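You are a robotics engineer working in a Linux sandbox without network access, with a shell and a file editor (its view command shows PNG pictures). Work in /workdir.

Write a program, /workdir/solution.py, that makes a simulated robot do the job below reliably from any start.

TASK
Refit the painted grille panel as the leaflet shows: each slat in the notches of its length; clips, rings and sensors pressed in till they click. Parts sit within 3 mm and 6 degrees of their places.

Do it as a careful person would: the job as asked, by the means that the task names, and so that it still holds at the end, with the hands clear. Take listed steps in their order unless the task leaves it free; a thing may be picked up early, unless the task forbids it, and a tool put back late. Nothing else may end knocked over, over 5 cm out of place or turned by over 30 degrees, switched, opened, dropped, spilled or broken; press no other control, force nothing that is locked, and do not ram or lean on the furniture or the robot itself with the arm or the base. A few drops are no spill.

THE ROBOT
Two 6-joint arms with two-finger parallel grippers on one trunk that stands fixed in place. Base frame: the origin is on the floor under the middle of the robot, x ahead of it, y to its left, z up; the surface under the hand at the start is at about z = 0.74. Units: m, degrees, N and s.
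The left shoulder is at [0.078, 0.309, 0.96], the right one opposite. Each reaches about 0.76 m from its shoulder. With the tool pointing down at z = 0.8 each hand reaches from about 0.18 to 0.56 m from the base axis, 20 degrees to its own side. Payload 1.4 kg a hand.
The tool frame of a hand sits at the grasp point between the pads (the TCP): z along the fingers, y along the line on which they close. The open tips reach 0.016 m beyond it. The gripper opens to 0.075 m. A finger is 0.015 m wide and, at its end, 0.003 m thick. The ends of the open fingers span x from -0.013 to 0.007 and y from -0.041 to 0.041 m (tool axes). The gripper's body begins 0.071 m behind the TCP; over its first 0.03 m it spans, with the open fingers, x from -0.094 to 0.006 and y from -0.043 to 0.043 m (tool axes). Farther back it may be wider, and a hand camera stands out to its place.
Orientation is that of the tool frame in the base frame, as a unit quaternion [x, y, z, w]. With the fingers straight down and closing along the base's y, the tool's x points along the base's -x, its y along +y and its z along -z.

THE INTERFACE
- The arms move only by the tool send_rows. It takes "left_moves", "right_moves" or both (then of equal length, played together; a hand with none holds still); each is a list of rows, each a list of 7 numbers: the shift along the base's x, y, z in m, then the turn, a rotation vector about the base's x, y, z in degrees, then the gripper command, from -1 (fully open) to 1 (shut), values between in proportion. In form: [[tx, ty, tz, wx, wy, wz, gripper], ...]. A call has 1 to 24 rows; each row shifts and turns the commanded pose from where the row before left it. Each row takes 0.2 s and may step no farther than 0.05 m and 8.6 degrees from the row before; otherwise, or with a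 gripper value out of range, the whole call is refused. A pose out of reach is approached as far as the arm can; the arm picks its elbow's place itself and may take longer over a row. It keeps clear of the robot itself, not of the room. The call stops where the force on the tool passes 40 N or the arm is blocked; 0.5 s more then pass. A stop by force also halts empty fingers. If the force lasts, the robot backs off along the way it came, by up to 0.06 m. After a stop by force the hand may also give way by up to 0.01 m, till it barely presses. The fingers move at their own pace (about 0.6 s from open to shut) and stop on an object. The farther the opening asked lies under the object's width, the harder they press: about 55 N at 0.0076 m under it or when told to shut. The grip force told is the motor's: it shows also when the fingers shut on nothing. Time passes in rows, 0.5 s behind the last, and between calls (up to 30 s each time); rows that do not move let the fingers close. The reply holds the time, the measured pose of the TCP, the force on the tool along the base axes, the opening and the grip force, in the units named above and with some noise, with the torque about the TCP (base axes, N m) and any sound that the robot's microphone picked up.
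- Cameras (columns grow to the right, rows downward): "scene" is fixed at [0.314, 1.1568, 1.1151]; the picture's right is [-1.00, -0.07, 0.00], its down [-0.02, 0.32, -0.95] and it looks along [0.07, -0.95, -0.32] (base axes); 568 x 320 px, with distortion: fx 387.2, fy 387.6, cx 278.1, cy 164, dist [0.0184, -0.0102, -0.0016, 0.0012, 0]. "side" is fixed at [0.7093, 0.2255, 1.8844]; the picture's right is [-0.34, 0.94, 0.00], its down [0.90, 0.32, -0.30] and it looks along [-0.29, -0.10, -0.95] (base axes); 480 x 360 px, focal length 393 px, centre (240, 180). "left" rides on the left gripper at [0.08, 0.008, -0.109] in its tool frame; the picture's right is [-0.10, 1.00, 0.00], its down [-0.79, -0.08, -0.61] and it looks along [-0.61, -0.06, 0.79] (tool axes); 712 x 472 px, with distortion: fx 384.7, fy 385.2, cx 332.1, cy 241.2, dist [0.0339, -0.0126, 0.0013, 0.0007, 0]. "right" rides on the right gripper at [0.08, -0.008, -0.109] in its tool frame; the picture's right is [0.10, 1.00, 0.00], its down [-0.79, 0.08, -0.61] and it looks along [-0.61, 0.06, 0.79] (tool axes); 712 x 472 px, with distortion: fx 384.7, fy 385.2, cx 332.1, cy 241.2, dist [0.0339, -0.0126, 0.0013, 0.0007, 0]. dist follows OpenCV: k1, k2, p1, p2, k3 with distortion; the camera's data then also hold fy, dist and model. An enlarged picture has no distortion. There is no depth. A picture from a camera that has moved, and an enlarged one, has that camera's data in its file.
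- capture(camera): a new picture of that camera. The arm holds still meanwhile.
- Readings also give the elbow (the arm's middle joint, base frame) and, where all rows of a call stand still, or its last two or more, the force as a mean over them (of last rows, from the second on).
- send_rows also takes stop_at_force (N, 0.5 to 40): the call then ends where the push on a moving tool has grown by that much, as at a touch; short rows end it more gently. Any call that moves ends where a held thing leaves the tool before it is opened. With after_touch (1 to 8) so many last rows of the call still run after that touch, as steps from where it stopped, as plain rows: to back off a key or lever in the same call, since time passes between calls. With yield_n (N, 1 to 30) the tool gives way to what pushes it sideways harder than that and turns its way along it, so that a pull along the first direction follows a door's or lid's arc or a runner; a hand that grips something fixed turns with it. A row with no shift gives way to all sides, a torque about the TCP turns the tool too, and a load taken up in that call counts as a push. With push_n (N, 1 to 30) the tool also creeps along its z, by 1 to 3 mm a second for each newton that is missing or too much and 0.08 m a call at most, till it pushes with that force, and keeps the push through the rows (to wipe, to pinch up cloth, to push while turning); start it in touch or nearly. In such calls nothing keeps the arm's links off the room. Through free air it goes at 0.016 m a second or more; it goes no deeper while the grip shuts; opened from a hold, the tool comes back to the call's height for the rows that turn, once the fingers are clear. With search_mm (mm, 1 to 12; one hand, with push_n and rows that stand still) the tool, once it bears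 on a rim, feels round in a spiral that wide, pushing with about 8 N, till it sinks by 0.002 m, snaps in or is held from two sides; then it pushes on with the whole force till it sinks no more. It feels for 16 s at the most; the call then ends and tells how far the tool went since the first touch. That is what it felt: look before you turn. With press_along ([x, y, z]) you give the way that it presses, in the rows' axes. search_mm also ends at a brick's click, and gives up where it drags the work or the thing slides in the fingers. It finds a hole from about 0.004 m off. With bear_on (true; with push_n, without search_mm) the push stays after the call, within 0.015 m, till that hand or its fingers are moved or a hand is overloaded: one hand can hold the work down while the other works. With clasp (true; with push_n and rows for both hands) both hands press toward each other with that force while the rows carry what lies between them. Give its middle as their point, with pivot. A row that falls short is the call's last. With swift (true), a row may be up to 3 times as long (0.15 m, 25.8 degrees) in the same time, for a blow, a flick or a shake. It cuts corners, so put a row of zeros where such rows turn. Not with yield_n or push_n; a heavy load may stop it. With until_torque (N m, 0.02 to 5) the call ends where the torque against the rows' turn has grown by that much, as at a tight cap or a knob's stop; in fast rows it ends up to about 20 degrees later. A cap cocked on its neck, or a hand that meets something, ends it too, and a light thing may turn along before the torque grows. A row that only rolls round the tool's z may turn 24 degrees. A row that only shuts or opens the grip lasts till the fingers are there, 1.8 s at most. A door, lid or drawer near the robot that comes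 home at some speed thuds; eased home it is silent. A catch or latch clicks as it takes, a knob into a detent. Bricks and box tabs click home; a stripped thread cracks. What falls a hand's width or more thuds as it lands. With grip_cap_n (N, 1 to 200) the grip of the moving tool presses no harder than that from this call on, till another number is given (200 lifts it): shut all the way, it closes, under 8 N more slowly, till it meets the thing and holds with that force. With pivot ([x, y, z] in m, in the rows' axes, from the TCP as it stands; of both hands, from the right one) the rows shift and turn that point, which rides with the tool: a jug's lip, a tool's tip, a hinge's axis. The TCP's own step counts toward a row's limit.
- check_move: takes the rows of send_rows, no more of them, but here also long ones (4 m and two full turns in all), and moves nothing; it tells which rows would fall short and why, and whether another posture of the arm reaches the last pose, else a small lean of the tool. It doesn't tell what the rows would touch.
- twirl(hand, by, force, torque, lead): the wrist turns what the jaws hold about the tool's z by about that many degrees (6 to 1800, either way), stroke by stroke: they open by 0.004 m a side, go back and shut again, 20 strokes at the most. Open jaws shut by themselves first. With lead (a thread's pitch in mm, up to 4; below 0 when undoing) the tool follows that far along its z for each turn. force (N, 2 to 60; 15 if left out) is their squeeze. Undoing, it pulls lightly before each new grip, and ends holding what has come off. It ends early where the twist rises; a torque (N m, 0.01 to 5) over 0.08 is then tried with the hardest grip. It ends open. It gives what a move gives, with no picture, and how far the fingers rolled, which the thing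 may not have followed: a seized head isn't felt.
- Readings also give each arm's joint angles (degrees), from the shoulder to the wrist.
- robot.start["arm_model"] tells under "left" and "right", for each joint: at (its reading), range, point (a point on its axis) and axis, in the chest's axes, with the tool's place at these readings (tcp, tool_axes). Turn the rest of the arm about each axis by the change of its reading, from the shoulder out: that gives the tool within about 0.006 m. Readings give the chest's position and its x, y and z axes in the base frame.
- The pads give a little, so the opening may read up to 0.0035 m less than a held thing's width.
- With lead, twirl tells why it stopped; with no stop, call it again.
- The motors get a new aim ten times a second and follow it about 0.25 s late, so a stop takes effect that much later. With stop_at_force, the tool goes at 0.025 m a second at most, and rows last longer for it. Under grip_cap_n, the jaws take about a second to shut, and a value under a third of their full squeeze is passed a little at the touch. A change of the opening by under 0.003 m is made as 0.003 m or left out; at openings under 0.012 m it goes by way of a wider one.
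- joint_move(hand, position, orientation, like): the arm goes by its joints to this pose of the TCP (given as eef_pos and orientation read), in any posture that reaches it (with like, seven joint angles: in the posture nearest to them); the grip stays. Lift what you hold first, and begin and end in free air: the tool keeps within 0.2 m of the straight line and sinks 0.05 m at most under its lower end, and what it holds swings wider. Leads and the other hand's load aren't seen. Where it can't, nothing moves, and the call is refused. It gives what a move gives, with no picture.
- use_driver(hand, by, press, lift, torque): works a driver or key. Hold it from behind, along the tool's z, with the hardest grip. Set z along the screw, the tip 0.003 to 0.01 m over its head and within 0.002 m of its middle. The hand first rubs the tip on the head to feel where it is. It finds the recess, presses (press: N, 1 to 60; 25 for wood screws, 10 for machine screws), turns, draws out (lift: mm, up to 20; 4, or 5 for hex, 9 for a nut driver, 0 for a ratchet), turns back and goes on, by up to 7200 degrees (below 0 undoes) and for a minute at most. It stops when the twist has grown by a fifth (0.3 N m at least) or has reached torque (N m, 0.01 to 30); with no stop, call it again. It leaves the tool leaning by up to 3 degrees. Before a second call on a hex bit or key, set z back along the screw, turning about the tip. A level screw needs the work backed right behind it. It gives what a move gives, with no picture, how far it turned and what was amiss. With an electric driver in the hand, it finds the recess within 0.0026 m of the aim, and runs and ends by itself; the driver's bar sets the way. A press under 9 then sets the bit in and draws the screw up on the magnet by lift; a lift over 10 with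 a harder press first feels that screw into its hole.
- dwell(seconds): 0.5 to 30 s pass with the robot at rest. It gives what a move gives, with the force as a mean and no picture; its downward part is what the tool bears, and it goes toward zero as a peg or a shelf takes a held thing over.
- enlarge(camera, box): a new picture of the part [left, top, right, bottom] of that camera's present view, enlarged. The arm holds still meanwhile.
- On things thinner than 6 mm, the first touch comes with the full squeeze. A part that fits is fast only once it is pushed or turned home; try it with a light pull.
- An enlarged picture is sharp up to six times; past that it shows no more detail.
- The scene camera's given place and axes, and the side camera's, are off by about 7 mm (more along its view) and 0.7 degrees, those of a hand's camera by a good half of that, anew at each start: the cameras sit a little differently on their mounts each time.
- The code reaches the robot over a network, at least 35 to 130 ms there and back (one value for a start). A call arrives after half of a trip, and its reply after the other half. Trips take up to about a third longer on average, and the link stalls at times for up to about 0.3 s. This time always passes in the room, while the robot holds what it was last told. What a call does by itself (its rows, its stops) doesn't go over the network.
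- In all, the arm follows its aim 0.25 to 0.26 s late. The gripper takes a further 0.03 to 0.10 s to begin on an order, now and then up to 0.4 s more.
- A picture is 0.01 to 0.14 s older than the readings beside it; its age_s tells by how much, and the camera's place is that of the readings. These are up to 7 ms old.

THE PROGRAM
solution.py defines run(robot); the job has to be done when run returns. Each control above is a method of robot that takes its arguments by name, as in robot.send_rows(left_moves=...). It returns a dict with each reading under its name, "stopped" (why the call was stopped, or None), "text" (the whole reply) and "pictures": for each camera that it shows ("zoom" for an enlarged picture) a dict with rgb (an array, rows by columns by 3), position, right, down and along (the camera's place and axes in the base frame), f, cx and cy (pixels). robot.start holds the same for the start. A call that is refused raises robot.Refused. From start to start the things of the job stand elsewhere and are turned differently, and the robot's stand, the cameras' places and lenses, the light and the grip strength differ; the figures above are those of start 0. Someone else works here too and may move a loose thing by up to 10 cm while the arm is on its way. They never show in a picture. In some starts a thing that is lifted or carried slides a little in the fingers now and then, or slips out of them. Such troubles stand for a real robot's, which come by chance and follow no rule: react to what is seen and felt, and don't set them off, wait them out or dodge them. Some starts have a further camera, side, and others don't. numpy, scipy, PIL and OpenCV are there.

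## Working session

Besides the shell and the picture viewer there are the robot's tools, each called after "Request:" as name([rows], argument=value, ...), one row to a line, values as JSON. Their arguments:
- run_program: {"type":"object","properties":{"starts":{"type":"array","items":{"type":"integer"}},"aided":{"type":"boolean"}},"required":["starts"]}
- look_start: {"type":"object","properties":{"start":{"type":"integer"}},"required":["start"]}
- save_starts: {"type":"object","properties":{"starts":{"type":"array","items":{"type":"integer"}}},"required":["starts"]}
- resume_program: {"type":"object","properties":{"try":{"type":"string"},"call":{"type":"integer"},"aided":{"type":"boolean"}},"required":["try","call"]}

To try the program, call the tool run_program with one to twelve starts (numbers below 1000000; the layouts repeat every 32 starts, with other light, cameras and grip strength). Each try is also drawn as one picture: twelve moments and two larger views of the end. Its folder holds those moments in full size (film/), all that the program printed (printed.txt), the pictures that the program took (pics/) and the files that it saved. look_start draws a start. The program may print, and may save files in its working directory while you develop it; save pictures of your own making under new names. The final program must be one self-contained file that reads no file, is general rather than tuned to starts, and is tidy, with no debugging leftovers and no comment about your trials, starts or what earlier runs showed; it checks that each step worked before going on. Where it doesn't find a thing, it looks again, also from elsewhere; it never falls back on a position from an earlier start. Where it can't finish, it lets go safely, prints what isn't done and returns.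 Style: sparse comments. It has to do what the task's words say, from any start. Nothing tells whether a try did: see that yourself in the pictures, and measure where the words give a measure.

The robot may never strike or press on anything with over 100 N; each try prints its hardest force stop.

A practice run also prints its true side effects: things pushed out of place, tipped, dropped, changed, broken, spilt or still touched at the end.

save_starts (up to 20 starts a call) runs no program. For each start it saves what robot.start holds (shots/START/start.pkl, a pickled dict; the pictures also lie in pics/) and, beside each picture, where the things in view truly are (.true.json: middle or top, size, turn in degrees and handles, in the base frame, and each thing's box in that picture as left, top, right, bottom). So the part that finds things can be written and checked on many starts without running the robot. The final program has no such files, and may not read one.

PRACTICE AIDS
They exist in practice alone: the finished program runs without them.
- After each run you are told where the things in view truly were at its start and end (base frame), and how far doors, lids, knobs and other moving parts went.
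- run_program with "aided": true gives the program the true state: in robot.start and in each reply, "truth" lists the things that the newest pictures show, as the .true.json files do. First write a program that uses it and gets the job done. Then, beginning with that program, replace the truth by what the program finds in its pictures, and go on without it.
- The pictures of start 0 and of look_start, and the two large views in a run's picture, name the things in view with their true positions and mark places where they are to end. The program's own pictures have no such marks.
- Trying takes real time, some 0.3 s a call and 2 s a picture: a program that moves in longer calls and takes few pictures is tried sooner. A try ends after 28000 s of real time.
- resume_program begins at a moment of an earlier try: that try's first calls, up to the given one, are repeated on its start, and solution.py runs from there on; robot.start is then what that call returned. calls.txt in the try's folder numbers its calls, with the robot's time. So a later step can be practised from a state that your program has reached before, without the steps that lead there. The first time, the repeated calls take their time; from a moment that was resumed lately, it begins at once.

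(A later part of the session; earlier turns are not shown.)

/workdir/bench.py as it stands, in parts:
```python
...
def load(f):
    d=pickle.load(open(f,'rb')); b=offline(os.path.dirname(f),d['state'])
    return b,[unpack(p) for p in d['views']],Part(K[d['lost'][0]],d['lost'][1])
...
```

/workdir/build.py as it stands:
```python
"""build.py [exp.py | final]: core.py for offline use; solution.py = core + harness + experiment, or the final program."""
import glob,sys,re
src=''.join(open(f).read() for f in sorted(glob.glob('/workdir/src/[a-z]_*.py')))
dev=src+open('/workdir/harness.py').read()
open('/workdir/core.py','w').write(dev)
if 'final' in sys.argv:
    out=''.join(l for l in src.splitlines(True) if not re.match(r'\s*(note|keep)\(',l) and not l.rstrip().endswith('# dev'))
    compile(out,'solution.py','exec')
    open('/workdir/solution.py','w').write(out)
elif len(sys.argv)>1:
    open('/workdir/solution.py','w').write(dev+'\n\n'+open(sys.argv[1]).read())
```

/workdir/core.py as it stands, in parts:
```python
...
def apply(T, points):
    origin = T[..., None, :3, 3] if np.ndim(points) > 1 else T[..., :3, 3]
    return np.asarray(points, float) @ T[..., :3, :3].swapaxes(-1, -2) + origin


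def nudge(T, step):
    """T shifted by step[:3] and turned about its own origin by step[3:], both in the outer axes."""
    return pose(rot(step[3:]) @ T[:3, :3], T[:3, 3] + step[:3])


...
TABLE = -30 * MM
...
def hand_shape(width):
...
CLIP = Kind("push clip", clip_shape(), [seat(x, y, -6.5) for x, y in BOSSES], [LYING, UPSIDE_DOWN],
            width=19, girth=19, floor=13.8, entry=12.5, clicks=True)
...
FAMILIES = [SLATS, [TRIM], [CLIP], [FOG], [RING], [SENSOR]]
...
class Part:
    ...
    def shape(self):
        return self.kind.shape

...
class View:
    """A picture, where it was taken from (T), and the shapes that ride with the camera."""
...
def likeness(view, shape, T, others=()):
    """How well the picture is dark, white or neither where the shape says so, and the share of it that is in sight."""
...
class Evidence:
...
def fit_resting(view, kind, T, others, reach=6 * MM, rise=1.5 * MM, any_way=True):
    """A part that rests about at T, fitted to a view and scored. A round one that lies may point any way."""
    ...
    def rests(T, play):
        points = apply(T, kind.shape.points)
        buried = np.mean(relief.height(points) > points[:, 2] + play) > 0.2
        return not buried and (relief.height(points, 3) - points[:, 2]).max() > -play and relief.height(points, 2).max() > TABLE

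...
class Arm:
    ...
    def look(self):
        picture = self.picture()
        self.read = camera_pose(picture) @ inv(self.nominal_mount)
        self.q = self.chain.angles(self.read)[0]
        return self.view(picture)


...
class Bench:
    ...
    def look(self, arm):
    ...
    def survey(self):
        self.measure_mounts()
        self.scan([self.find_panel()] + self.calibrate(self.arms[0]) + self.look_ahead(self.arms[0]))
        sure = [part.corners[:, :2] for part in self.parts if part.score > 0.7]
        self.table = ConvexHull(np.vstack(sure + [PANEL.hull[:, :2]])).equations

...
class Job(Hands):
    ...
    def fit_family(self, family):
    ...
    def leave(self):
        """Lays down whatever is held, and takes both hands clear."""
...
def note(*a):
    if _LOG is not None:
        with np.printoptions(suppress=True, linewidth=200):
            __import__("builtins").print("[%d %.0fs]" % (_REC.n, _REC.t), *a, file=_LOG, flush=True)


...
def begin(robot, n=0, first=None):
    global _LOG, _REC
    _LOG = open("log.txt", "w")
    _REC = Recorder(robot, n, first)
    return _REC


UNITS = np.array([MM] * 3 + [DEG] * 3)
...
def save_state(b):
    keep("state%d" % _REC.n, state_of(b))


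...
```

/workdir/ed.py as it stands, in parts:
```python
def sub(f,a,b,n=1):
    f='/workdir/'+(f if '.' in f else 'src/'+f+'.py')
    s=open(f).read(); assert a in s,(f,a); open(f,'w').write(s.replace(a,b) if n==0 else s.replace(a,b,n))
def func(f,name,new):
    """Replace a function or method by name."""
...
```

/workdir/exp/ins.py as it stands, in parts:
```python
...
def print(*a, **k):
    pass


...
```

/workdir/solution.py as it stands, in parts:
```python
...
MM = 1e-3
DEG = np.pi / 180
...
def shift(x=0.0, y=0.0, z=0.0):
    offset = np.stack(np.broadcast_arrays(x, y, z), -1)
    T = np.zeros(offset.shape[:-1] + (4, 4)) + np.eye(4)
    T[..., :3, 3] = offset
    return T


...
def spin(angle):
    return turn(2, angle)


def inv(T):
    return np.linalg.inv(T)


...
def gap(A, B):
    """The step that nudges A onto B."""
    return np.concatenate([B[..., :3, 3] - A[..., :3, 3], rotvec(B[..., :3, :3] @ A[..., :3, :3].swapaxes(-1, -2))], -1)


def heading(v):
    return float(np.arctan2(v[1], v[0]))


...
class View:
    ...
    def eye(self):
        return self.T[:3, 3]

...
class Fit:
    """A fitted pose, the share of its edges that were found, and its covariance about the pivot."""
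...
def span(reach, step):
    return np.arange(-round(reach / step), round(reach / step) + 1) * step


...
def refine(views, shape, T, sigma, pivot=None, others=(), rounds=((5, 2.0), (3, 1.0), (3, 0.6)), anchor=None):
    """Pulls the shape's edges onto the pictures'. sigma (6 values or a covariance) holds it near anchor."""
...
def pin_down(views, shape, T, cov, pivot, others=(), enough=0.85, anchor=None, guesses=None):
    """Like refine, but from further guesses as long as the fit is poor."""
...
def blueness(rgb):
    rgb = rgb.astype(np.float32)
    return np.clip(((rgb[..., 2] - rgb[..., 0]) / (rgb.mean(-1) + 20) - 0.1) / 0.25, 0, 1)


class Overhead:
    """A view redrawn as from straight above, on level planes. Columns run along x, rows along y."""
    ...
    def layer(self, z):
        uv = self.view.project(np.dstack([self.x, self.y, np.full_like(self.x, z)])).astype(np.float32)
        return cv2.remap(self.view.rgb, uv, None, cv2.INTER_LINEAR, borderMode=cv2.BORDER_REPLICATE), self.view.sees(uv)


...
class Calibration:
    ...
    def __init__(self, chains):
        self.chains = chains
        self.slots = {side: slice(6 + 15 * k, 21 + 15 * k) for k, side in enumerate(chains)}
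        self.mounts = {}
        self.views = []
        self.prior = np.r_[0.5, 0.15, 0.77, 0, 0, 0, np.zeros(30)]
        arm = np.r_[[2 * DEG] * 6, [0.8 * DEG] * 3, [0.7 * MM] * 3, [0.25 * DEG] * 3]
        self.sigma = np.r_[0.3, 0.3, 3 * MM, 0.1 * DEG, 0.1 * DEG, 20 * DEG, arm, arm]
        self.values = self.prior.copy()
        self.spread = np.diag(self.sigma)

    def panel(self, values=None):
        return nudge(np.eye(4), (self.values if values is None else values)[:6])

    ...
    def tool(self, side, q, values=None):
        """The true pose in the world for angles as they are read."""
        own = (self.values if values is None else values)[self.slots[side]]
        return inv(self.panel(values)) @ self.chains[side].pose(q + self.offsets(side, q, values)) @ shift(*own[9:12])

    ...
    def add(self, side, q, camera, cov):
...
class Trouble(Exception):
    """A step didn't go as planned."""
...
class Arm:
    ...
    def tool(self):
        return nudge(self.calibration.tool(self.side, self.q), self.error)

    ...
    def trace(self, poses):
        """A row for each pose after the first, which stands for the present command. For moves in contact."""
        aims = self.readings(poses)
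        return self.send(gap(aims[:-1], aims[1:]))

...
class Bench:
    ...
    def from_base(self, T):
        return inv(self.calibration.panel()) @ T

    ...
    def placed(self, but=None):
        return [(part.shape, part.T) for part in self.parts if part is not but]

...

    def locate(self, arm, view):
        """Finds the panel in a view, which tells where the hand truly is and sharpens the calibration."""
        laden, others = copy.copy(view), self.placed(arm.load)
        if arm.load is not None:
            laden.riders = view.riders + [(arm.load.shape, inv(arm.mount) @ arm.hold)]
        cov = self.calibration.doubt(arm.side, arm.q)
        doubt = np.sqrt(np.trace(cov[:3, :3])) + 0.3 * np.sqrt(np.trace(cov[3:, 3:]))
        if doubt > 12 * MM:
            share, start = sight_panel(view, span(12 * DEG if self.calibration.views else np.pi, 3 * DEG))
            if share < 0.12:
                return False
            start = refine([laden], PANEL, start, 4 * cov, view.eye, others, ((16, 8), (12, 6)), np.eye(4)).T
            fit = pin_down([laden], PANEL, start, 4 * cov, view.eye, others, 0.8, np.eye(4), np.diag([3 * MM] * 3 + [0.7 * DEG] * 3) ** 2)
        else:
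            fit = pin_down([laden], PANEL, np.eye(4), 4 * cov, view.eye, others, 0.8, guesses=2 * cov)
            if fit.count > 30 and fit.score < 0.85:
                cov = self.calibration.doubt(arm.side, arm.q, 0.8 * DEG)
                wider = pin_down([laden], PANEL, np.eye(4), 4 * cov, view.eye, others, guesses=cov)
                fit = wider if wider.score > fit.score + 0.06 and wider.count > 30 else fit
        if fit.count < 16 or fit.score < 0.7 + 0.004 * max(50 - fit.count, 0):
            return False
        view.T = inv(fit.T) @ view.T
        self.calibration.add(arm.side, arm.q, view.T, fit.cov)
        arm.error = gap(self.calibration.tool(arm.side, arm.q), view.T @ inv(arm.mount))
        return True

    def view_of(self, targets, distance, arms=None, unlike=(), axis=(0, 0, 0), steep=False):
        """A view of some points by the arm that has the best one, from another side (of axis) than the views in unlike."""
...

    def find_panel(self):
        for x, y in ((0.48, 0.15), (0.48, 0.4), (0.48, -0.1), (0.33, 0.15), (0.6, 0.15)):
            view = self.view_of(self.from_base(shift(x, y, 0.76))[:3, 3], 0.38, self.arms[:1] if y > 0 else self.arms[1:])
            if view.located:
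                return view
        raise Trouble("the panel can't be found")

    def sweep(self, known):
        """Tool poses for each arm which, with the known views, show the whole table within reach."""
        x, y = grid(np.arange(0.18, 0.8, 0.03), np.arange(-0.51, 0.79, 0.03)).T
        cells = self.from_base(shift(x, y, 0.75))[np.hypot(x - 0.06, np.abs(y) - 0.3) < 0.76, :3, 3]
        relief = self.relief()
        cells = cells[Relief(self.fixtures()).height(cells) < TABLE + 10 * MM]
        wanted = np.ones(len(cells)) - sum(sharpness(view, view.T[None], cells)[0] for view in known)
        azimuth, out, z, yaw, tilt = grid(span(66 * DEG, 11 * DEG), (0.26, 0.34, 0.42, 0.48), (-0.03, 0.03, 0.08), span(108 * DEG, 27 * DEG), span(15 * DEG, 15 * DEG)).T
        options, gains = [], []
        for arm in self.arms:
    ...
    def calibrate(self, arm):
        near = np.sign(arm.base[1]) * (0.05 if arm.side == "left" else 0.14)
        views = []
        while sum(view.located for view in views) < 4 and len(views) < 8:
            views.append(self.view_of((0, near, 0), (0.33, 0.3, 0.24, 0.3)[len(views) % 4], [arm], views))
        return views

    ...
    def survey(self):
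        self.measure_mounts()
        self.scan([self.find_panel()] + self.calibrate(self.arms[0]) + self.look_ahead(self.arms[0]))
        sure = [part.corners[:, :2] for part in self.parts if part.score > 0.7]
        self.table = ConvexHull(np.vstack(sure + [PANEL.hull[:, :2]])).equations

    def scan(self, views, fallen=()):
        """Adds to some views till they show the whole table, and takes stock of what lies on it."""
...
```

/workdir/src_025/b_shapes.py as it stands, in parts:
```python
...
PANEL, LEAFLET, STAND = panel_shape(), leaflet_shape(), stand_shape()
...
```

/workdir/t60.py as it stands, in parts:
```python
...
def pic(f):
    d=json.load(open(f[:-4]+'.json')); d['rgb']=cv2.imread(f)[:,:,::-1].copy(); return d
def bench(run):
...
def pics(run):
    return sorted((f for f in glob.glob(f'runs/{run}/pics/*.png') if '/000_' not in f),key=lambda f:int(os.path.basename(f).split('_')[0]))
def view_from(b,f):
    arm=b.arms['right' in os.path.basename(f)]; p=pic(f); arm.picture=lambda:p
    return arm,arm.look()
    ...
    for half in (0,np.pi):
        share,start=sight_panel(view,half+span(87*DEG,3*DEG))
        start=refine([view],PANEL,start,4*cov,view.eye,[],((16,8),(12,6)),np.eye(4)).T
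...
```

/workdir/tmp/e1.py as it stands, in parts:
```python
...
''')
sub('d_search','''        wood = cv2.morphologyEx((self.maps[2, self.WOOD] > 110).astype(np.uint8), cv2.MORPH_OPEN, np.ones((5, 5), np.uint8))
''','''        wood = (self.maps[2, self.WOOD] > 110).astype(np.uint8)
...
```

```bash
cd /workdir && sed -n 75,262p src/b_shapes.py
```

```text
        return self


# The world's frame is the panel's: origin in the middle of its top face, x away from the robot, y to the left.
TABLE = -30 * MM
TALLEST = TABLE + 34 * MM
NOTCH_X = (-39, -13, 13, 39)
NOTCH_DEPTH = 10
BOSSES = [(x, side * (110 + x / 4)) for side in (1, -1) for x in (-57, 57)]
BOSS_HEIGHT = 6
BLOCK_HEIGHT = 17
FOG_HOLES = [(22, 181), (22, -181)]
SENSOR_HOLES = [(-44, 166), (-44, -166)]


def panel_shape():
    s = Shape()
    for side in (1, -1):
        def at(x, y, z=0):
            return x, side * (y + x / 4), z

        for z, step in ((0, 6), (-22, 18)):
            s.line((75, 0, z), (75, side * 203, z), step)
            s.line((-75, 0, z), (-75, side * 181, z), step)
            s.line((58, side * 220, z), (-14, side * 220, z), step * 0.6)
            s.line((-28, side * 215.64, z), (-65, side * 195.45, z), step * 0.6)
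        for x in (53, -53):
            s.line((x, 0, 0), at(x, 98), 6)
        walls = [-53] + [x + d for x in NOTCH_X for d in (-5.8, 5.8)] + [53]
        for a, b in zip(walls[::2], walls[1::2]):
            s.line(at(a, 98), at(b, 98), 3.5, margin=1.5)
            s.prism([at(x, y)[:2] for x in (a, b) for y in (98, 113)], -22, 0)
        for x in NOTCH_X:
            end = side * (110.8 + x / 4)
            s.line((x - 5.8, end, 0), (x + 5.8, end, 0), 3, margin=1.5)
            for wall in (x - 5.8, x + 5.8):
                s.line(at(wall, 98), (wall, end, 0), 3, margin=1.5)
        s.prism([at(x, y)[:2] for x in (-53, 53) for y in (98, 113)], -22, -NOTCH_DEPTH - 0.5, DARK)
        s.prism([at(-75, 112)[:2], at(75, 112)[:2], (75, side * 220), (-20, side * 220), (-75, side * 190)], -22, 0)
        s.prism([(side * x, y * (113 + side * x / 4)) for x in (53, 75) for y in (1, -1)], -22, 0)
    s.prism([(x, y * (98 + x / 4)) for x in (53, -53) for y in (1, -1)], -22, -19.5, DARK)
    s.prism([(x, y) for x in (91, -91) for y in (236, -236)], -30, -22)
    for x, y in ((80, 60), (80, -60), (-80, 60), (-80, -60), (0, 225), (0, -225)):
        dx, dy = (5, 12) if x else (12, 5)
        s.prism([(x + i * dx, y + j * dy) for i in (1, -1) for j in (1, -1)], -22, -12)
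    for xy in BOSSES:
        s.drum(5.8, 0, 5.8, BOSS_HEIGHT, DARK, xy)
        s.circle(5.8, 0, 10, xy)
        s.circle(5.6, BOSS_HEIGHT - 0.2, 10, xy)
    for xy in FOG_HOLES:
        s.circle(21.3, 0, 32, xy)
    for xy in SENSOR_HOLES:
        s.circle(8, 0, 16, xy)
    return s.done()


def slat_shape(half):
    s = Shape()
    cap = half - 16
    s.bar((-cap, cap), (-5, 5), (0, 18), DARK, 14, 0.8, skip=[UP])
    s.bar((-cap, cap), (-4.8, 4.8), (18, 22), CHROME, 14, 1.3, skip=[-UP])
    for side in (1, -1):
        s.bar(sorted((side * (cap - 2), side * half)), (-5, 5), (0, 10), DARK, 14, 0.8, skip=[(-side, 0, 0)])
        s.line((-cap, 5 * side, 18.4), (cap, 5 * side, 18.4), 14)
        s.line((side * cap, -5, 18.4), (side * cap, 5, 18.4), 1.6)
    return s.done()


def trim_shape():
    s = Shape()
    s.prism([(x * a, y * b) for x in (1, -1) for y in (1, -1) for a, b in ((71, 7.4), (67.4, 11))], 0, 6, CHROME)
    for side in (1, -1):
        for z in (0, 6):
            s.line((-65, side * 11, z), (65, side * 11, z), 6)
            s.line((side * 71, -5, z), (side * 71, 5, z), 3)
            s.circle(6.6, z, 16, (side * 58.75, 0))
    for k, (x, y) in enumerate(((1, 1), (-1, 1), (-1, -1), (1, -1))):
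        s.circle(6, 6, 2, (x * 65, y * 5), (k * np.pi / 2, (k + 1) * np.pi / 2))
    s.bar((-40, 40), (-8.75, 8.75), (6, 16), CHROME, 8, 2.0, skip=[-UP])
    return s.done()


def turned_shape(profile, tones, rims, flanks):
    """A body of revolution from (radius, height) pairs."""
    s = Shape()
    for (low, high), tone in zip(profile, tones):
        s.drum(*low, *high, tone)
    for r, z in rims:
        s.circle(r, z, int(np.clip(3 * r, 8, 36)))
    for r, low, high in flanks:
        s.flanks(r, low, high, 1.4 if r < 12 else 2.5)
    return s.done()


def clip_shape():
    return turned_shape([((1.8, 0), (3, 3)), ((3, 3), (3, 14)), ((9.5, 14), (9.5, 23.6)), ((9.5, 23.6), (7.7, 25))], [DARK] * 4,
                        [(1.8, 0), (3, 3), (9.5, 14), (9.5, 23.6), (7.7, 25)], [(3, 3, 14), (9.5, 14, 23.6)])


def fog_shape():
    return turned_shape([((19, 0), (20.4, 1.6)), ((20.4, 1.6), (20.4, 16)), ((24, 16), (24, 24.6)), ((24, 24.6), (22.4, 26.1)),
                         ((18.5, 26.1), (13, 31)), ((13, 31), (4, 34))], [DARK] * 4 + [CHROME] * 2,
                        [(19, 0), (20.4, 1.6), (24, 16), (24, 24.6), (22.4, 26.1), (18.5, 26.1)], [(20.4, 1.6, 16), (24, 16, 24.6)])


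def sensor_shape():
    return turned_shape([((7, 0), (7.5, 1)), ((7.5, 1), (7.5, 16)), ((11, 16), (11, 25)), ((11, 25), (9.7, 26))], [DARK] * 2 + [WHITE] * 2,
                        [(7, 0), (7.5, 1), (11, 16), (11, 25)], [(7.5, 1, 16), (11, 16, 25)])


def ring_shape():
    s = Shape()
    for k in range(12):
        for section in (((25.7, 0), (29, 0), (29, 10), (25.7, 10)), ((20.5, 10), (29, 10), (29, 11), (27.3, 14), (20.5, 14))):
            s.solid([(r * np.cos(a), r * np.sin(a), z) for r, z in section for a in (k * np.pi / 6, (k + 1) * np.pi / 6)], CHROME)
    for r, z in ((29, 0), (29, 10.6), (27.3, 14), (19.8, 14), (19.8, 10), (24.8, 0)):
        s.circle(r, z, 36)
    s.flanks(29, 0, 10.6, 2.5)
    return s.done()


def box_shape(x, y, z):
    s = Shape()
    s.solid(list(itertools.product(x, y, z)))
    return s.done()


def leaflet_shape():
    s = Shape()
    lean = np.array([np.sin(35 * DEG), 0, np.cos(35 * DEG)])
    corners = [up * lean + (0, y, 2) for up, y in ((0, -212), (0, 212), (298, 212), (298, -212))]
    s.solid(corners + [(x, y, 0) for x in (0, 171) for y in (-215, 215)])
    for k in range(4):
        s.line(corners[k - 1], corners[k], 14)
    return s.done()


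def stand_shape():
    """The beam that carries the arms, and their upper links, in the base frame."""
    s = Shape()
    s.prism([(x, y) for x in (-120, 163) for y in (-435, 435)], 800, 863, DARK)
    for y in (-300, 300):
        s.drum(80, 863, 80, 1100, DARK, (60, y))
    return s.done()


# A finger in its tool frame, from the tip up: z, x of its back edge, thickness. Its front edge is at x = 6.3.
FINGER = ((16, -7.3, 2.9), (-11.9, -30, 7.7), (-34.7, -52, 17.2), (-48, -76, 28), (-52, -94, 30), (-71, -94, 30))


def hand_shape(width):
    s = Shape()
    for side in (1, -1):
        def at(x, y, z):
            return x, side * (y + width / MM / 2), z

        for pair in zip(FINGER, FINGER[1:]):
            s.solid([at(x, y, min(z, 15.3)) for z, back, thick in pair for x in (6.3, back) for y in (0, thick)], DARK)
        s.line(at(6.3, 2.86, 15.3), at(6.3, 7.65, -11.9), 2.5, margin=3)
        s.line(at(6.3, 7.65, -11.9), at(6.3, 14.3, -27.9), 2.5, margin=2)
        for y in (1.0, 1.45, 1.9):
            s.line(at(6.3, y - 0.2, 15.3), at(6.3, y + 0.2, 15.3), 1, margin=0)
        s.line(at(4.5, 0, 15.3), at(-7.3, 0, 15.3), 2.2, margin=1.5)
        s.line(at(-7.3, 0, 15.3), at(-35.6, 0.92, -19.7), 3, margin=4)
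    s.prism([(x, y) for x in (-94, 9) for y in (-47, 47)], -88, -59, DARK)
    return s.done()


def hand_points(width, eye):
    """Points all over the hand, its wrist and its camera; the last column is 1 for those that keep a wider berth."""
    levels, backs, thicks = np.array(FINGER)[::-1].T
    points = []
    for z in (16, 12, 8, 3, -3, -11, -22, -34, -43, -52):
        back, thick = np.interp(z, levels, backs), np.interp(z, levels, thicks)
        for x in np.linspace(back, 6.3, int((6.3 - back) / (6 if z > 0 else 14)) + 2):
            points += [(x, side * (y + width / MM / 2), z, z < -20) for side in (1, -1) for y in (0, thick)]
    points += [(x, y, -59, 1) for x in np.linspace(-94, 9, 7) for y in np.linspace(-47, 47, 7)]
    points += [(x, y, -88, 1) for x in (-94, -44, 9) for y in (-47, 0, 47)]
    points += [(36 * np.cos(a) - 44, 36 * np.sin(a), z, 1) for a in np.arange(8) * np.pi / 4 for z in (-115, -150, -190)]
    x, y, z = eye / MM + (7.5, 0, -9.5)
    points += [(x + a, y + b, z + c, 1) for a, c in ((16, -2), (2, 16), (-16, 2), (-2, -16)) for b in (12, 0, -12)]
    points += [(a, y, z + 4, 1) for a in (10, 25, 40, 55)]
    return np.array(points, float) * (MM, MM, MM, 1)


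class Scene:
    """Placed shapes, for rays and distances."""
```

```bash
cd /workdir && sed -n 290,363p src/b_shapes.py; cat src/f_plan.py | sed -n 1,60p
python3 - <<'E'
from ed import *
func('g_bench','locate','''
    def locate(self, arm, view):
        """Finds the panel in a view, which tells where the hand truly is and sharpens the calibration."""
        laden, others = copy.copy(view), self.placed(arm.load)
        if arm.load is not None:
            laden.riders = view.riders + [(arm.load.shape, inv(arm.mount) @ arm.hold)]
        cov = self.calibration.doubt(arm.side, arm.q)
        doubt = np.sqrt(np.trace(cov[:3, :3])) + 0.3 * np.sqrt(np.trace(cov[3:, 3:]))
        if not self.calibration.views:
            fit = first_sight(laden, cov)
        elif doubt > 12 * MM:
            fit = sight_panel(laden, span(12 * DEG, 3 * DEG), cov, others)
        else:
            fit = pin_down([laden], PANEL, np.eye(4), 4 * cov, view.eye, others, 0.8, guesses=2 * cov)
            if fit.count > 30 and fit.score < 0.85:
                cov = self.calibration.doubt(arm.side, arm.q, 0.8 * DEG)
                wider = pin_down([laden], PANEL, np.eye(4), 4 * cov, view.eye, others, guesses=cov)
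                note("wider", round(fit.score, 2), fit.count, round(wider.score, 2), wider.count)
                fit = wider if wider.score > fit.score + 0.06 and wider.count > 30 else fit
        note("locate", arm.side, "doubt", round(doubt / MM, 1), "score", round(fit.score, 2), fit.count, "off", (gap(view.T, inv(fit.T) @ view.T) / UNITS).round(2))
        if fit.count < 16 or fit.score < 0.7 + 0.004 * max(50 - fit.count, 0):
            return False
        view.T = inv(fit.T) @ view.T
        self.calibration.add(arm.side, arm.q, view.T, fit.cov)
        arm.error = gap(self.calibration.tool(arm.side, arm.q), view.T @ inv(arm.mount))
        return True
''')
func('d_search','sight_panel','''
def sight_panel(view, turns, cov, others=()):
    """The panel's fit, starting from where its paint shows best in one of these turns."""
    top = Overhead(view, (-0.45, -0.6), (0.45, 0.6), 4 * MM)
    rgb, seen = top.layer(0)
    paint = (blueness(rgb) - 0.4) * seen
    u, v = np.meshgrid(span(236, 4), span(236, 4))
    found = []
    for a in turns:
        x, y = u * np.cos(a) + v * np.sin(a), np.abs(v * np.cos(a) - u * np.sin(a))
        face = (np.abs(x) < 75) & (y < np.minimum(220, 231 + 0.55 * x)) & ((np.abs(x) > 53) | (y > 98 + x / 4)) & (np.hypot(x - 22, y - 181) > 21)
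        match = cv2.filter2D(paint.astype(np.float32), -1, face / (0.6 * face.sum()), borderType=cv2.BORDER_CONSTANT)
        k = match.argmax()
        found.append((match.flat[k], shift(top.x.flat[k], top.y.flat[k]) @ spin(a)))
    share, start = max(found, key=lambda item: item[0])
    if share < 0.06:
        return Fit(start)
    start = refine([view], PANEL, start, 4 * cov, view.eye, others, ((16, 8), (12, 6)), np.eye(4)).T
    return pin_down([view], PANEL, start, 4 * cov, view.eye, others, 0.8, np.eye(4), np.diag([3 * MM] * 3 + [0.7 * DEG] * 3) ** 2)


def first_sight(view, cov):
    """The panel's fit, if the view leaves no doubt about which way round it stands."""
    one = sight_panel(view, span(np.pi, 3 * DEG), cov)
    other = sight_panel(view, heading(one.T[:3, 0]) + np.pi + span(12 * DEG, 3 * DEG), cov)
    note("first sight", [(round(fit.score, 2), fit.count, round(heading(fit.T[:3, 0]) / DEG)) for fit in (one, other)])
    worse, better = sorted((one, other), key=lambda fit: fit.score)
    return better if better.score > worse.score + 0.12 and better.count > 60 else Fit(better.T)
''')
func('g_bench','find_panel','''
    def find_panel(self):
        """Views that show the panel, once several agree on where it stands."""
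        tried = []
        for x, y in ((0.48, 0.15), (0.48, 0.15), (0.48, 0.25), (0.48, 0.05), (0.48, 0.4), (0.48, -0.1), (0.33, 0.15), (0.6, 0.15)):
            arm = self.arms[0 if y > 0 else 1]
            view = self.view_of(self.from_base(shift(x, y, 0.76))[:3, 3], 0.38, [arm], tried[-1:])
            if view.located:
                views = [view] + self.calibrate(self.arms[0])
                if sum(view.located for view in views) > 3:
                    return views
                self.calibration.forget()
            else:
                tried.append(view)
        raise Trouble("the panel can't be found")
''')
sub('g_bench','self.scan([self.find_panel()] + self.calibrate(self.arms[0]) + self.look_ahead','self.scan(self.find_panel() + self.look_ahead')
sub('e_arm','''        self.views = []
        self.prior =''','''        self.prior =''')
sub('e_arm','''        self.values = self.prior.copy()
        self.spread = np.diag(self.sigma)
''','''        self.forget()

    def forget(self):
        self.views, self.values, self.spread = [], self.prior.copy(), np.diag(self.sigma)
''')
E
python3 build.py >/dev/null; cp final_025.py solution.py
cat > t61.py <<'E'
from t60 import *
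for run in sys.argv[1:]:
    b=bench(run); arm,view=view_from(b,pics(run)[0])
    ok=b.locate(arm,view); T=b.calibration.panel()
    print(run,ok,(T[:3,3]/MM).round(),round(heading(T[:3,0])/DEG,1),flush=True)
E
python3 t61.py 025_start216 023_start23 023_start25 023_start27 022_start170 022_start164 022_start175 025_start116 025_start217
```

```text
        return depth, np.where(met, self.tones[first], PLAIN), np.where(met, self.owners[first], -1)


class Kind:
    """A kind of part. It is taken across width, about the height girth, with the pads above floor, at one of slides along its x.
    It meets the rim of its seat at entry over the seated height, and goes in slanted by so many degrees.
    Lengths are in mm. The first of its rests is the usual one."""

    def __init__(self, name, shape, seats, rests, width, girth, floor, entry, slides=(0,), slant=0, clicks=False):
        self.name, self.shape, self.seats, self.slant, self.clicks = name, shape, seats, slant, clicks
        self.width, self.girth, self.floor, self.entry, self.slides = (np.array(length) * MM for length in (width, girth, floor, entry, slides))
        self.round = len(slides) == 1
        self.ends = shape.middle + np.outer((0.5, -0.5), np.ptp(shape.hull, axis=0) * np.eye(3)[2 if self.round else 0])
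        self.rests = [self.grounded(T) for T in rests]

    def grounded(self, T):
        """T shifted so that the part stands on the origin."""
        middle = apply(T, self.shape.middle)
        return shift(-middle[0], -middle[1], -apply(T, self.shape.hull)[:, 2].min()) @ T

    def foot(self, T):
        """The height of what a part at T rests on. An upright clip hangs by its head."""
        return apply(T, self.shape.hull)[..., 2].min(-1) + 13.5 * MM * (self is CLIP) * (T[..., 2, 2] > 0.95)

    def apart(self, A, B):
        """How far the ends of a part at A are from those of one at B, whichever way round."""
        here, there = apply(A, self.ends), apply(B, self.ends)
        return min(np.linalg.norm(here - ends, axis=1).max() for ends in (there, there[::-1]))


def seat(x, y, z, angle=0.0):
    return shift(x * MM, y * MM, z * MM) @ spin(angle)


PANEL, LEAFLET, STAND = panel_shape(), leaflet_shape(), stand_shape()
UPRIGHT, UPSIDE_DOWN, ON_SIDE, LYING, PROPPED = np.eye(4), turn(0, np.pi), turn(0, np.pi / 2), turn(1, np.pi / 2), turn(1, 77 * DEG)
SLATS = [Kind(name + " slat", slat_shape(110 + x / 4), [seat(x, 0, -NOTCH_DEPTH, np.pi / 2)], [UPRIGHT, ON_SIDE],
              width=10, girth=11, floor=7, entry=NOTCH_DEPTH, slides=np.array([48, 60, 72]) + x / 4, slant=4.5)
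         for name, x in zip(("shortest", "short", "long", "longest"), NOTCH_X)]
TRIM = Kind("side trim", trim_shape(), [seat(0, 110 * side, 0, side * np.arctan(0.25)) for side in (1, -1)],
            [UPRIGHT, UPSIDE_DOWN], width=17.5, girth=8, floor=8.5, entry=BOSS_HEIGHT, slides=(27, 14, 0), slant=9)
CLIP = Kind("push clip", clip_shape(), [seat(x, y, -6.5) for x, y in BOSSES], [LYING, UPSIDE_DOWN],
            width=19, girth=19, floor=13.8, entry=12.5, clicks=True)
IN_BLOCK = shift(0, 0, BLOCK_HEIGHT * MM - CLIP.foot(UPRIGHT))
CLIP.rests.append(IN_BLOCK)
FOG = Kind("fog light", fog_shape(), [seat(x, y, -16) for x, y in FOG_HOLES], [UPRIGHT, PROPPED, UPSIDE_DOWN],
           width=48, girth=21, floor=17.5, entry=16)
RING = Kind("fog light ring", ring_shape(), [seat(x, y, 0) for x, y in FOG_HOLES], [UPRIGHT, UPSIDE_DOWN],
            width=58, girth=6.5, floor=2.5, entry=10, clicks=True)
SENSOR = Kind("parking sensor", sensor_shape(), [seat(x, y, -16) for x, y in SENSOR_HOLES], [UPRIGHT, PROPPED, UPSIDE_DOWN],
              width=22, girth=21, floor=17.5, entry=16, clicks=True)
FAMILIES = [SLATS, [TRIM], [CLIP], [FOG], [RING], [SENSOR]]
KINDS = [kind for family in FAMILIES for kind in family]


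class Part:
    """A part is astray when it lies on anything but the bare table."""

    def __init__(self, kind, T, score=1.0, astray=False):
        self.kind, self.T, self.score, self.astray = kind, T, score, astray
        self.sight, self.edges = 0.0, 0.0
        self.seat, self.lifted = None, False

    @property
    def shape(self):
        return self.kind.shape

    @property
    def middle(self):
        return apply(self.T, self.shape.middle)

    @property
    def corners(self):
        return apply(self.T, self.shape.hull)


# ---------------------------------------------------------------- keeping clear of things

class Relief:
    """How high everything stands over the table, in whole mm on a 1 mm grid, widened by each of MARGINS."""

    LOW, CELLS, MARGINS = np.array([-0.75, -0.9]), (1400, 1800), (0, 2, 5, 12)

    def __init__(self, placed, under=None):
        heights = np.zeros(self.CELLS, np.uint8) if under is None else under.maps[0].copy()
        for shape, T in placed:
            for corners, planes in zip(shape.corners, Scene([(shape, T)]).planes):
                cells = (apply(T, corners)[:, :2] - self.LOW) / MM
                low, high = np.clip([cells.min(0), cells.max(0) + 1], 0, self.CELLS).astype(int)
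                x, y = (self.LOW[k] + (np.arange(low[k], high[k]) + 0.5) * MM for k in (0, 1))
                top, bottom = np.full((len(x), len(y)), 9.0), np.full((len(x), len(y)), -9.0)
                for a, b, c, d in np.unique(planes, axis=0):
                    level = -(a * x[:, None] + b * y + d) / (c if abs(c) > 1e-6 else 1e-6)
                    top, bottom = (np.minimum(top, level), bottom) if c > -1e-6 else (top, np.maximum(bottom, level))
                patch = heights[low[0]:high[0], low[1]:high[1]]
                patch[:] = np.maximum(patch, np.clip((top - TABLE) / MM + 0.5, 0, 255) * (top > bottom))
        self.maps = np.array([cv2.dilate(heights, cv2.getStructuringElement(cv2.MORPH_ELLIPSE, (2 * m + 1,) * 2)) for m in self.MARGINS])

    def height(self, points, level=0):
        cell = np.clip((points[..., :2] - self.LOW) / MM, 0, np.array(self.CELLS) - 1).astype(np.int32)
        return self.maps[level, cell[..., 0], cell[..., 1]] * MM + TABLE

    def depth(self, poses, points, level, floor=TABLE):
        """How far points riding on each pose lie under the relief; those marked for it keep 5 mm more away."""
        wide = points[:, 3].astype(int)
        levels, result = np.maximum(level, 2 * wide), []
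        for batch in batches(poses, 500):
            placed = apply(batch.astype(np.float32), points[:, :3])
            result.append((np.maximum(self.height(placed, levels), floor) + 5 * MM * wide - placed[..., 2]).max(1))
        return np.concatenate(result + [[]])


def tool_turn(yaw, tilt=0.0, lean=0.0):
    """yaw: where the camera faces. tilt: the fingers point ahead, the camera dips. lean: they point aside."""
    return spin(yaw) @ turn(1, -tilt) @ turn(0, lean) @ turn(1, np.pi)


def strain(arm, poses):
    """What poses cost for being near the arm's limits; infinite beyond them."""
    q, short = arm.calibration.angles(arm.side, poses)
    slack = arm.chain.slack(q)
    return np.where((short > 0) | (slack < 3 * DEG), np.inf, 2 * np.maximum(1 - slack / (18 * DEG), 0) ** 2)


def misgivings(arm, poses):
    """What poses cost for being like those at which the arm has failed."""
    near = [(np.linalg.norm(poses[:, :3, 3] - T[:3, 3], axis=1) < 50 * MM) & ((poses[:, :3, :3] * T[:3, :3]).sum((1, 2)) > 1 + 2 * np.cos(20 * DEG))
            for T in arm.failures]
    return 3.0 * sum(near)


def route(arm, goal, points, relief, above=14 * MM):
    """Legs of poses that take the hand and its load to goal over everything in between, or None."""
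    start = arm.tool
025_start216 True [471. 105. 769.] 0.6
023_start23 False [500. 150. 770.] 0.0
023_start25 True [458. 104. 772.] -0.1
023_start27 True [538. 156. 770.] 2.5
022_start170 True [537. 154. 770.] -1.7
022_start164 True [437. 104. 770.] 3.4
022_start175 True [478. 198. 770.] 1.0
025_start116 True [477.  97. 770.] -2.5
025_start217 True [455. 107. 771.] 1.8
```

```bash
cd /workdir && cat > t62.py <<'E'
from t60 import *
import pickle
run='025_start217'
b=bench(run); b.__class__=Job
fs=pics(run); num=lambda f:int(os.path.basename(f).split('_')[0])
V={}
for f in fs:
    n=num(f)
    if n<75 or 505<=n<=1075:
        arm=b.arms['right' in os.path.basename(f)]; p=pic(f); arm.picture=lambda:p; arm.error=np.zeros(6)
        if n<75 or n in (537,551,554,557,559,585,599,601,604,606,643,645,647,649,688,690,694,696,700,702,741,744,746,748,750,752,790,794,797,799,803,805,844,847,849,905,907,909,911,950,952,955,957,1002,1006,1008) or n>1008:
            v=b.look(arm); V[n]=v
            if len(b.calibration.views)>24: del b.calibration.views[16:18]
print([(n,v.located) for n,v in V.items()])
pickle.dump((b.calibration.values,{n:dict(rgb=v.rgb,f=v.f[0],fy=v.f[1],cx=v.centre[0]+.5,cy=v.centre[1]+.5,dist=v.dist,T=v.T,rider=v.riders[0][1],grey=v.grey,located=v.located) for n,v in V.items()}),open('tmp/v217.pkl','wb'))
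E
time python3 t62.py; python3 proj.py 025_start217 0.333 -0.077 0.751 16 540 1080
```

```text
[(2, True), (8, False), (11, True), (13, True), (16, True), (18, True), (21, True), (23, True), (26, False), (28, False), (30, False), (33, False), (35, False), (37, True), (40, True), (44, True), (47, True), (49, True), (52, True), (54, False), (56, False), (59, True), (61, True), (64, False), (66, False), (69, True), (73, True), (537, True), (551, False), (554, True), (557, True), (559, False), (585, True), (599, False), (601, True), (604, True), (606, False), (643, False), (645, True), (647, True), (649, True), (688, False), (690, True), (694, False), (696, True), (700, False), (702, False), (741, False), (744, True), (746, False), (748, False), (750, True), (752, True), (790, True), (794, True), (797, False), (799, True), (803, True), (805, False), (844, False), (847, True), (849, False), (905, False), (907, False), (909, True), (911, True), (950, False), (952, True), (955, False), (957, True), (1002, False), (1006, True), (1008, False), (1010, False), (1018, False), (1026, False), (1029, False), (1031, False), (1033, False), (1040, False), (1043, False), (1052, True), (1060, True), (1063, False), (1073, False)]
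real	0m25.447s
user	0m24.958s
sys	0m0.350s
```

View /workdir/tmp/a.png

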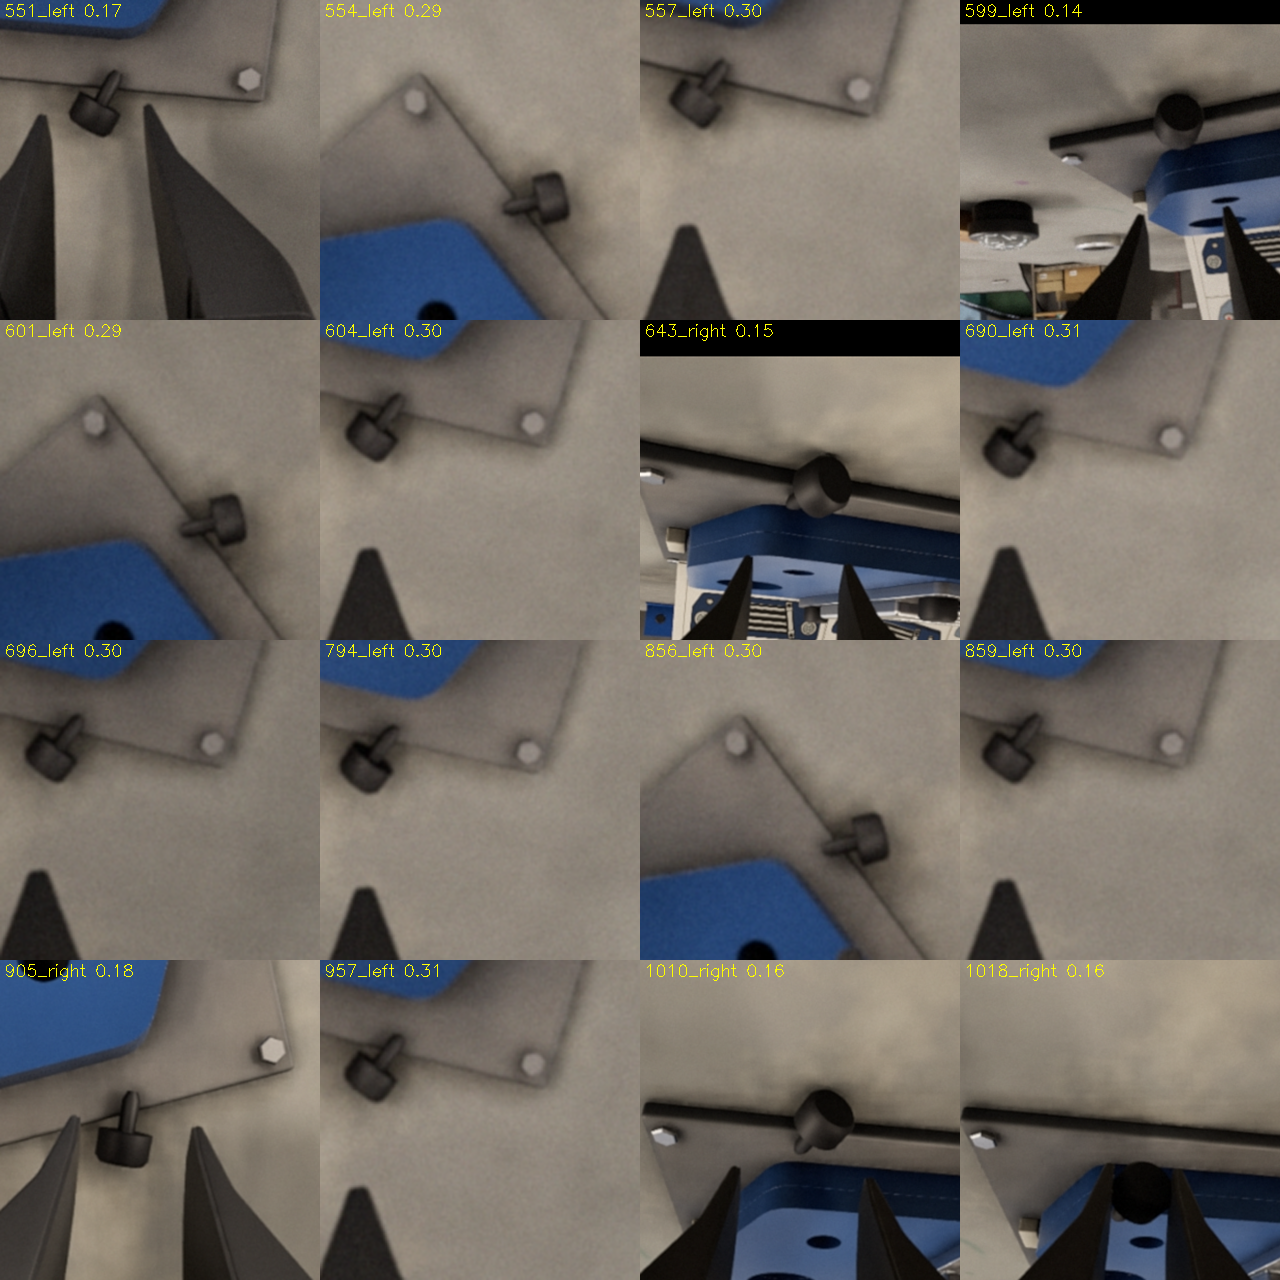

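```bash
cd /workdir && cat > t63.py <<'E'
from t60 import *
import pickle
vals,D=pickle.load(open('tmp/v217.pkl','rb'))
def V(n,w=0.0005):
    d=D[n]; v=View(d,d['T'],[(hand_shape(w),d['rider'])],d['grey']); v.located=d['located']; return v
P=nudge(np.eye(4),vals[:6]); print((P[:3,3]/MM).round(),heading(P[:3,0])/DEG)
others=[(PANEL,np.eye(4))]
# best free fit from three located views
vs=[V(n) for n in (554,557,601,604,645,647,744,752)]
best=None
for yaw in range(0,360,20):
    T=shift(-0.098,-0.178,TABLE)@spin(yaw*DEG)@CLIP.rests[0]
    f=pin_down(vs,CLIP.shape,T,np.diag([4*MM]*3+[10*DEG]*3)**2,apply(T,CLIP.shape.middle),others)
    if best is None or f.score>best.score: best=f
T=best.T; print('free',round(best.score,2),best.count,(apply(T,CLIP.shape.middle)/MM).round(1),T[:3,2].round(2),'axis elevation',np.degrees(np.arcsin(T[2,2])).round(1),'low',(apply(T,CLIP.shape.hull)[:,2].min()/MM).round(1))
m=apply(T,CLIP.shape.middle)
T0=shift(m[0],m[1],TABLE)@spin(heading(T[:3,2]))@CLIP.rests[0]
print(T0[:3,2].round(2))
pickle.dump((T,T0),open('tmp/T217.pkl','wb'))
for n,w in ((551,.031),(599,.031),(643,.031),(905,.031),(1010,.045),(554,0),(557,0),(601,0),(645,0),(647,0),(744,0),(752,0),(44,0),(52,0)):
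    v=V(n,w+0.0005); s=fit_resting(v,CLIP,T0,others,12*MM,1.5*MM,any_way=False)
    g=refine([v],CLIP.shape,T,[3*MM]*3+[3*DEG]*3,None,others)
    print(n,'grey',v.grey,'resting',round(s.score,2),getattr(s,'dev',''),'elev',np.degrees(np.arcsin(s.T[2,2])).round(),'| true',round(g.score,2),np.round(likeness(v,CLIP.shape,g.T,others),2))
E
python3 t63.py
```

```text
[446.  80. 764.] -2.7183997659844246
free 0.68 584 [ -99.1 -177.   -19.1] [-0.92  0.39 -0.05] axis elevation -3.1 low -29.2
[-0.92  0.39  0.  ]
551 grey 145.0 resting 0.68 (0.68, 1.0, 62) elev 7.0 | true 0.23 [0.93 1.  ]
599 grey 145.0 resting 0.55 (0.55, 1.0, 46) elev 3.0 | true 0.48 [1. 1.]
643 grey 150.0 resting 0.48 (0.48, 1.0, 63) elev -2.0 | true 0.35 [1. 1.]
905 grey 148.0 resting 0.65 (0.65, 1.0, 67) elev -1.0 | true 0.83 [1. 1.]
1010 grey 147.0 resting 0.59 (0.59, 1.0, 65) elev -2.0 | true 0.66 [1. 1.]
554 grey 145.0 resting 0.73 (0.73, 1.0, 71) elev 1.0 | true 0.68 [1. 1.]
557 grey 145.0 resting 0.69 (0.69, 1.0, 74) elev -3.0 | true 0.71 [1. 1.]
601 grey 141.5 resting 0.67 (0.67, 1.0, 71) elev 1.0 | true 0.74 [1. 1.]
645 grey 150.0 resting 0.75 (0.75, 1.0, 69) elev 0.0 | true 0.72 [1. 1.]
647 grey 151.0 resting 0.77 (0.77, 1.0, 80) elev -8.0 | true 0.8 [1. 1.]
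744 grey 151.0 resting 0.75 (0.75, 1.0, 74) elev -2.0 | true 0.8 [1. 1.]
752 grey 150.0 resting 0.72 (0.72, 1.0, 70) elev -5.0 | true 0.72 [1. 1.]
44 grey 142.0 resting 0.82 (0.82, 1.0, 75) elev -8.0 | true 0.83 [1. 1.]
52 grey 141.5 resting 0.84 (0.84, 1.0, 78) elev -8.0 | true 0.84 [1. 1.]
```

```bash
cd /workdir && cat > exp/far.py <<'E'
START = int(_os.getcwd().split("start")[-1]) if "start" in _os.getcwd() else 0


def run(robot):
    robot = begin(robot)
    job = Job(robot)
    try:
        job.survey()
        save_state(job)
        for k in {216: (0,)}.get(START, (2,)):
            try:
                job.fit_family(FAMILIES[k])
            except Trouble as trouble:
                note("FAILED", trouble)
                print("FAILED", trouble)
                job.leave()
    except Exception:
        note(_tb.format_exc())
        print("EXC")
    job.leave()
E
python3 build.py exp/far.py
```

```text
(no output)
```

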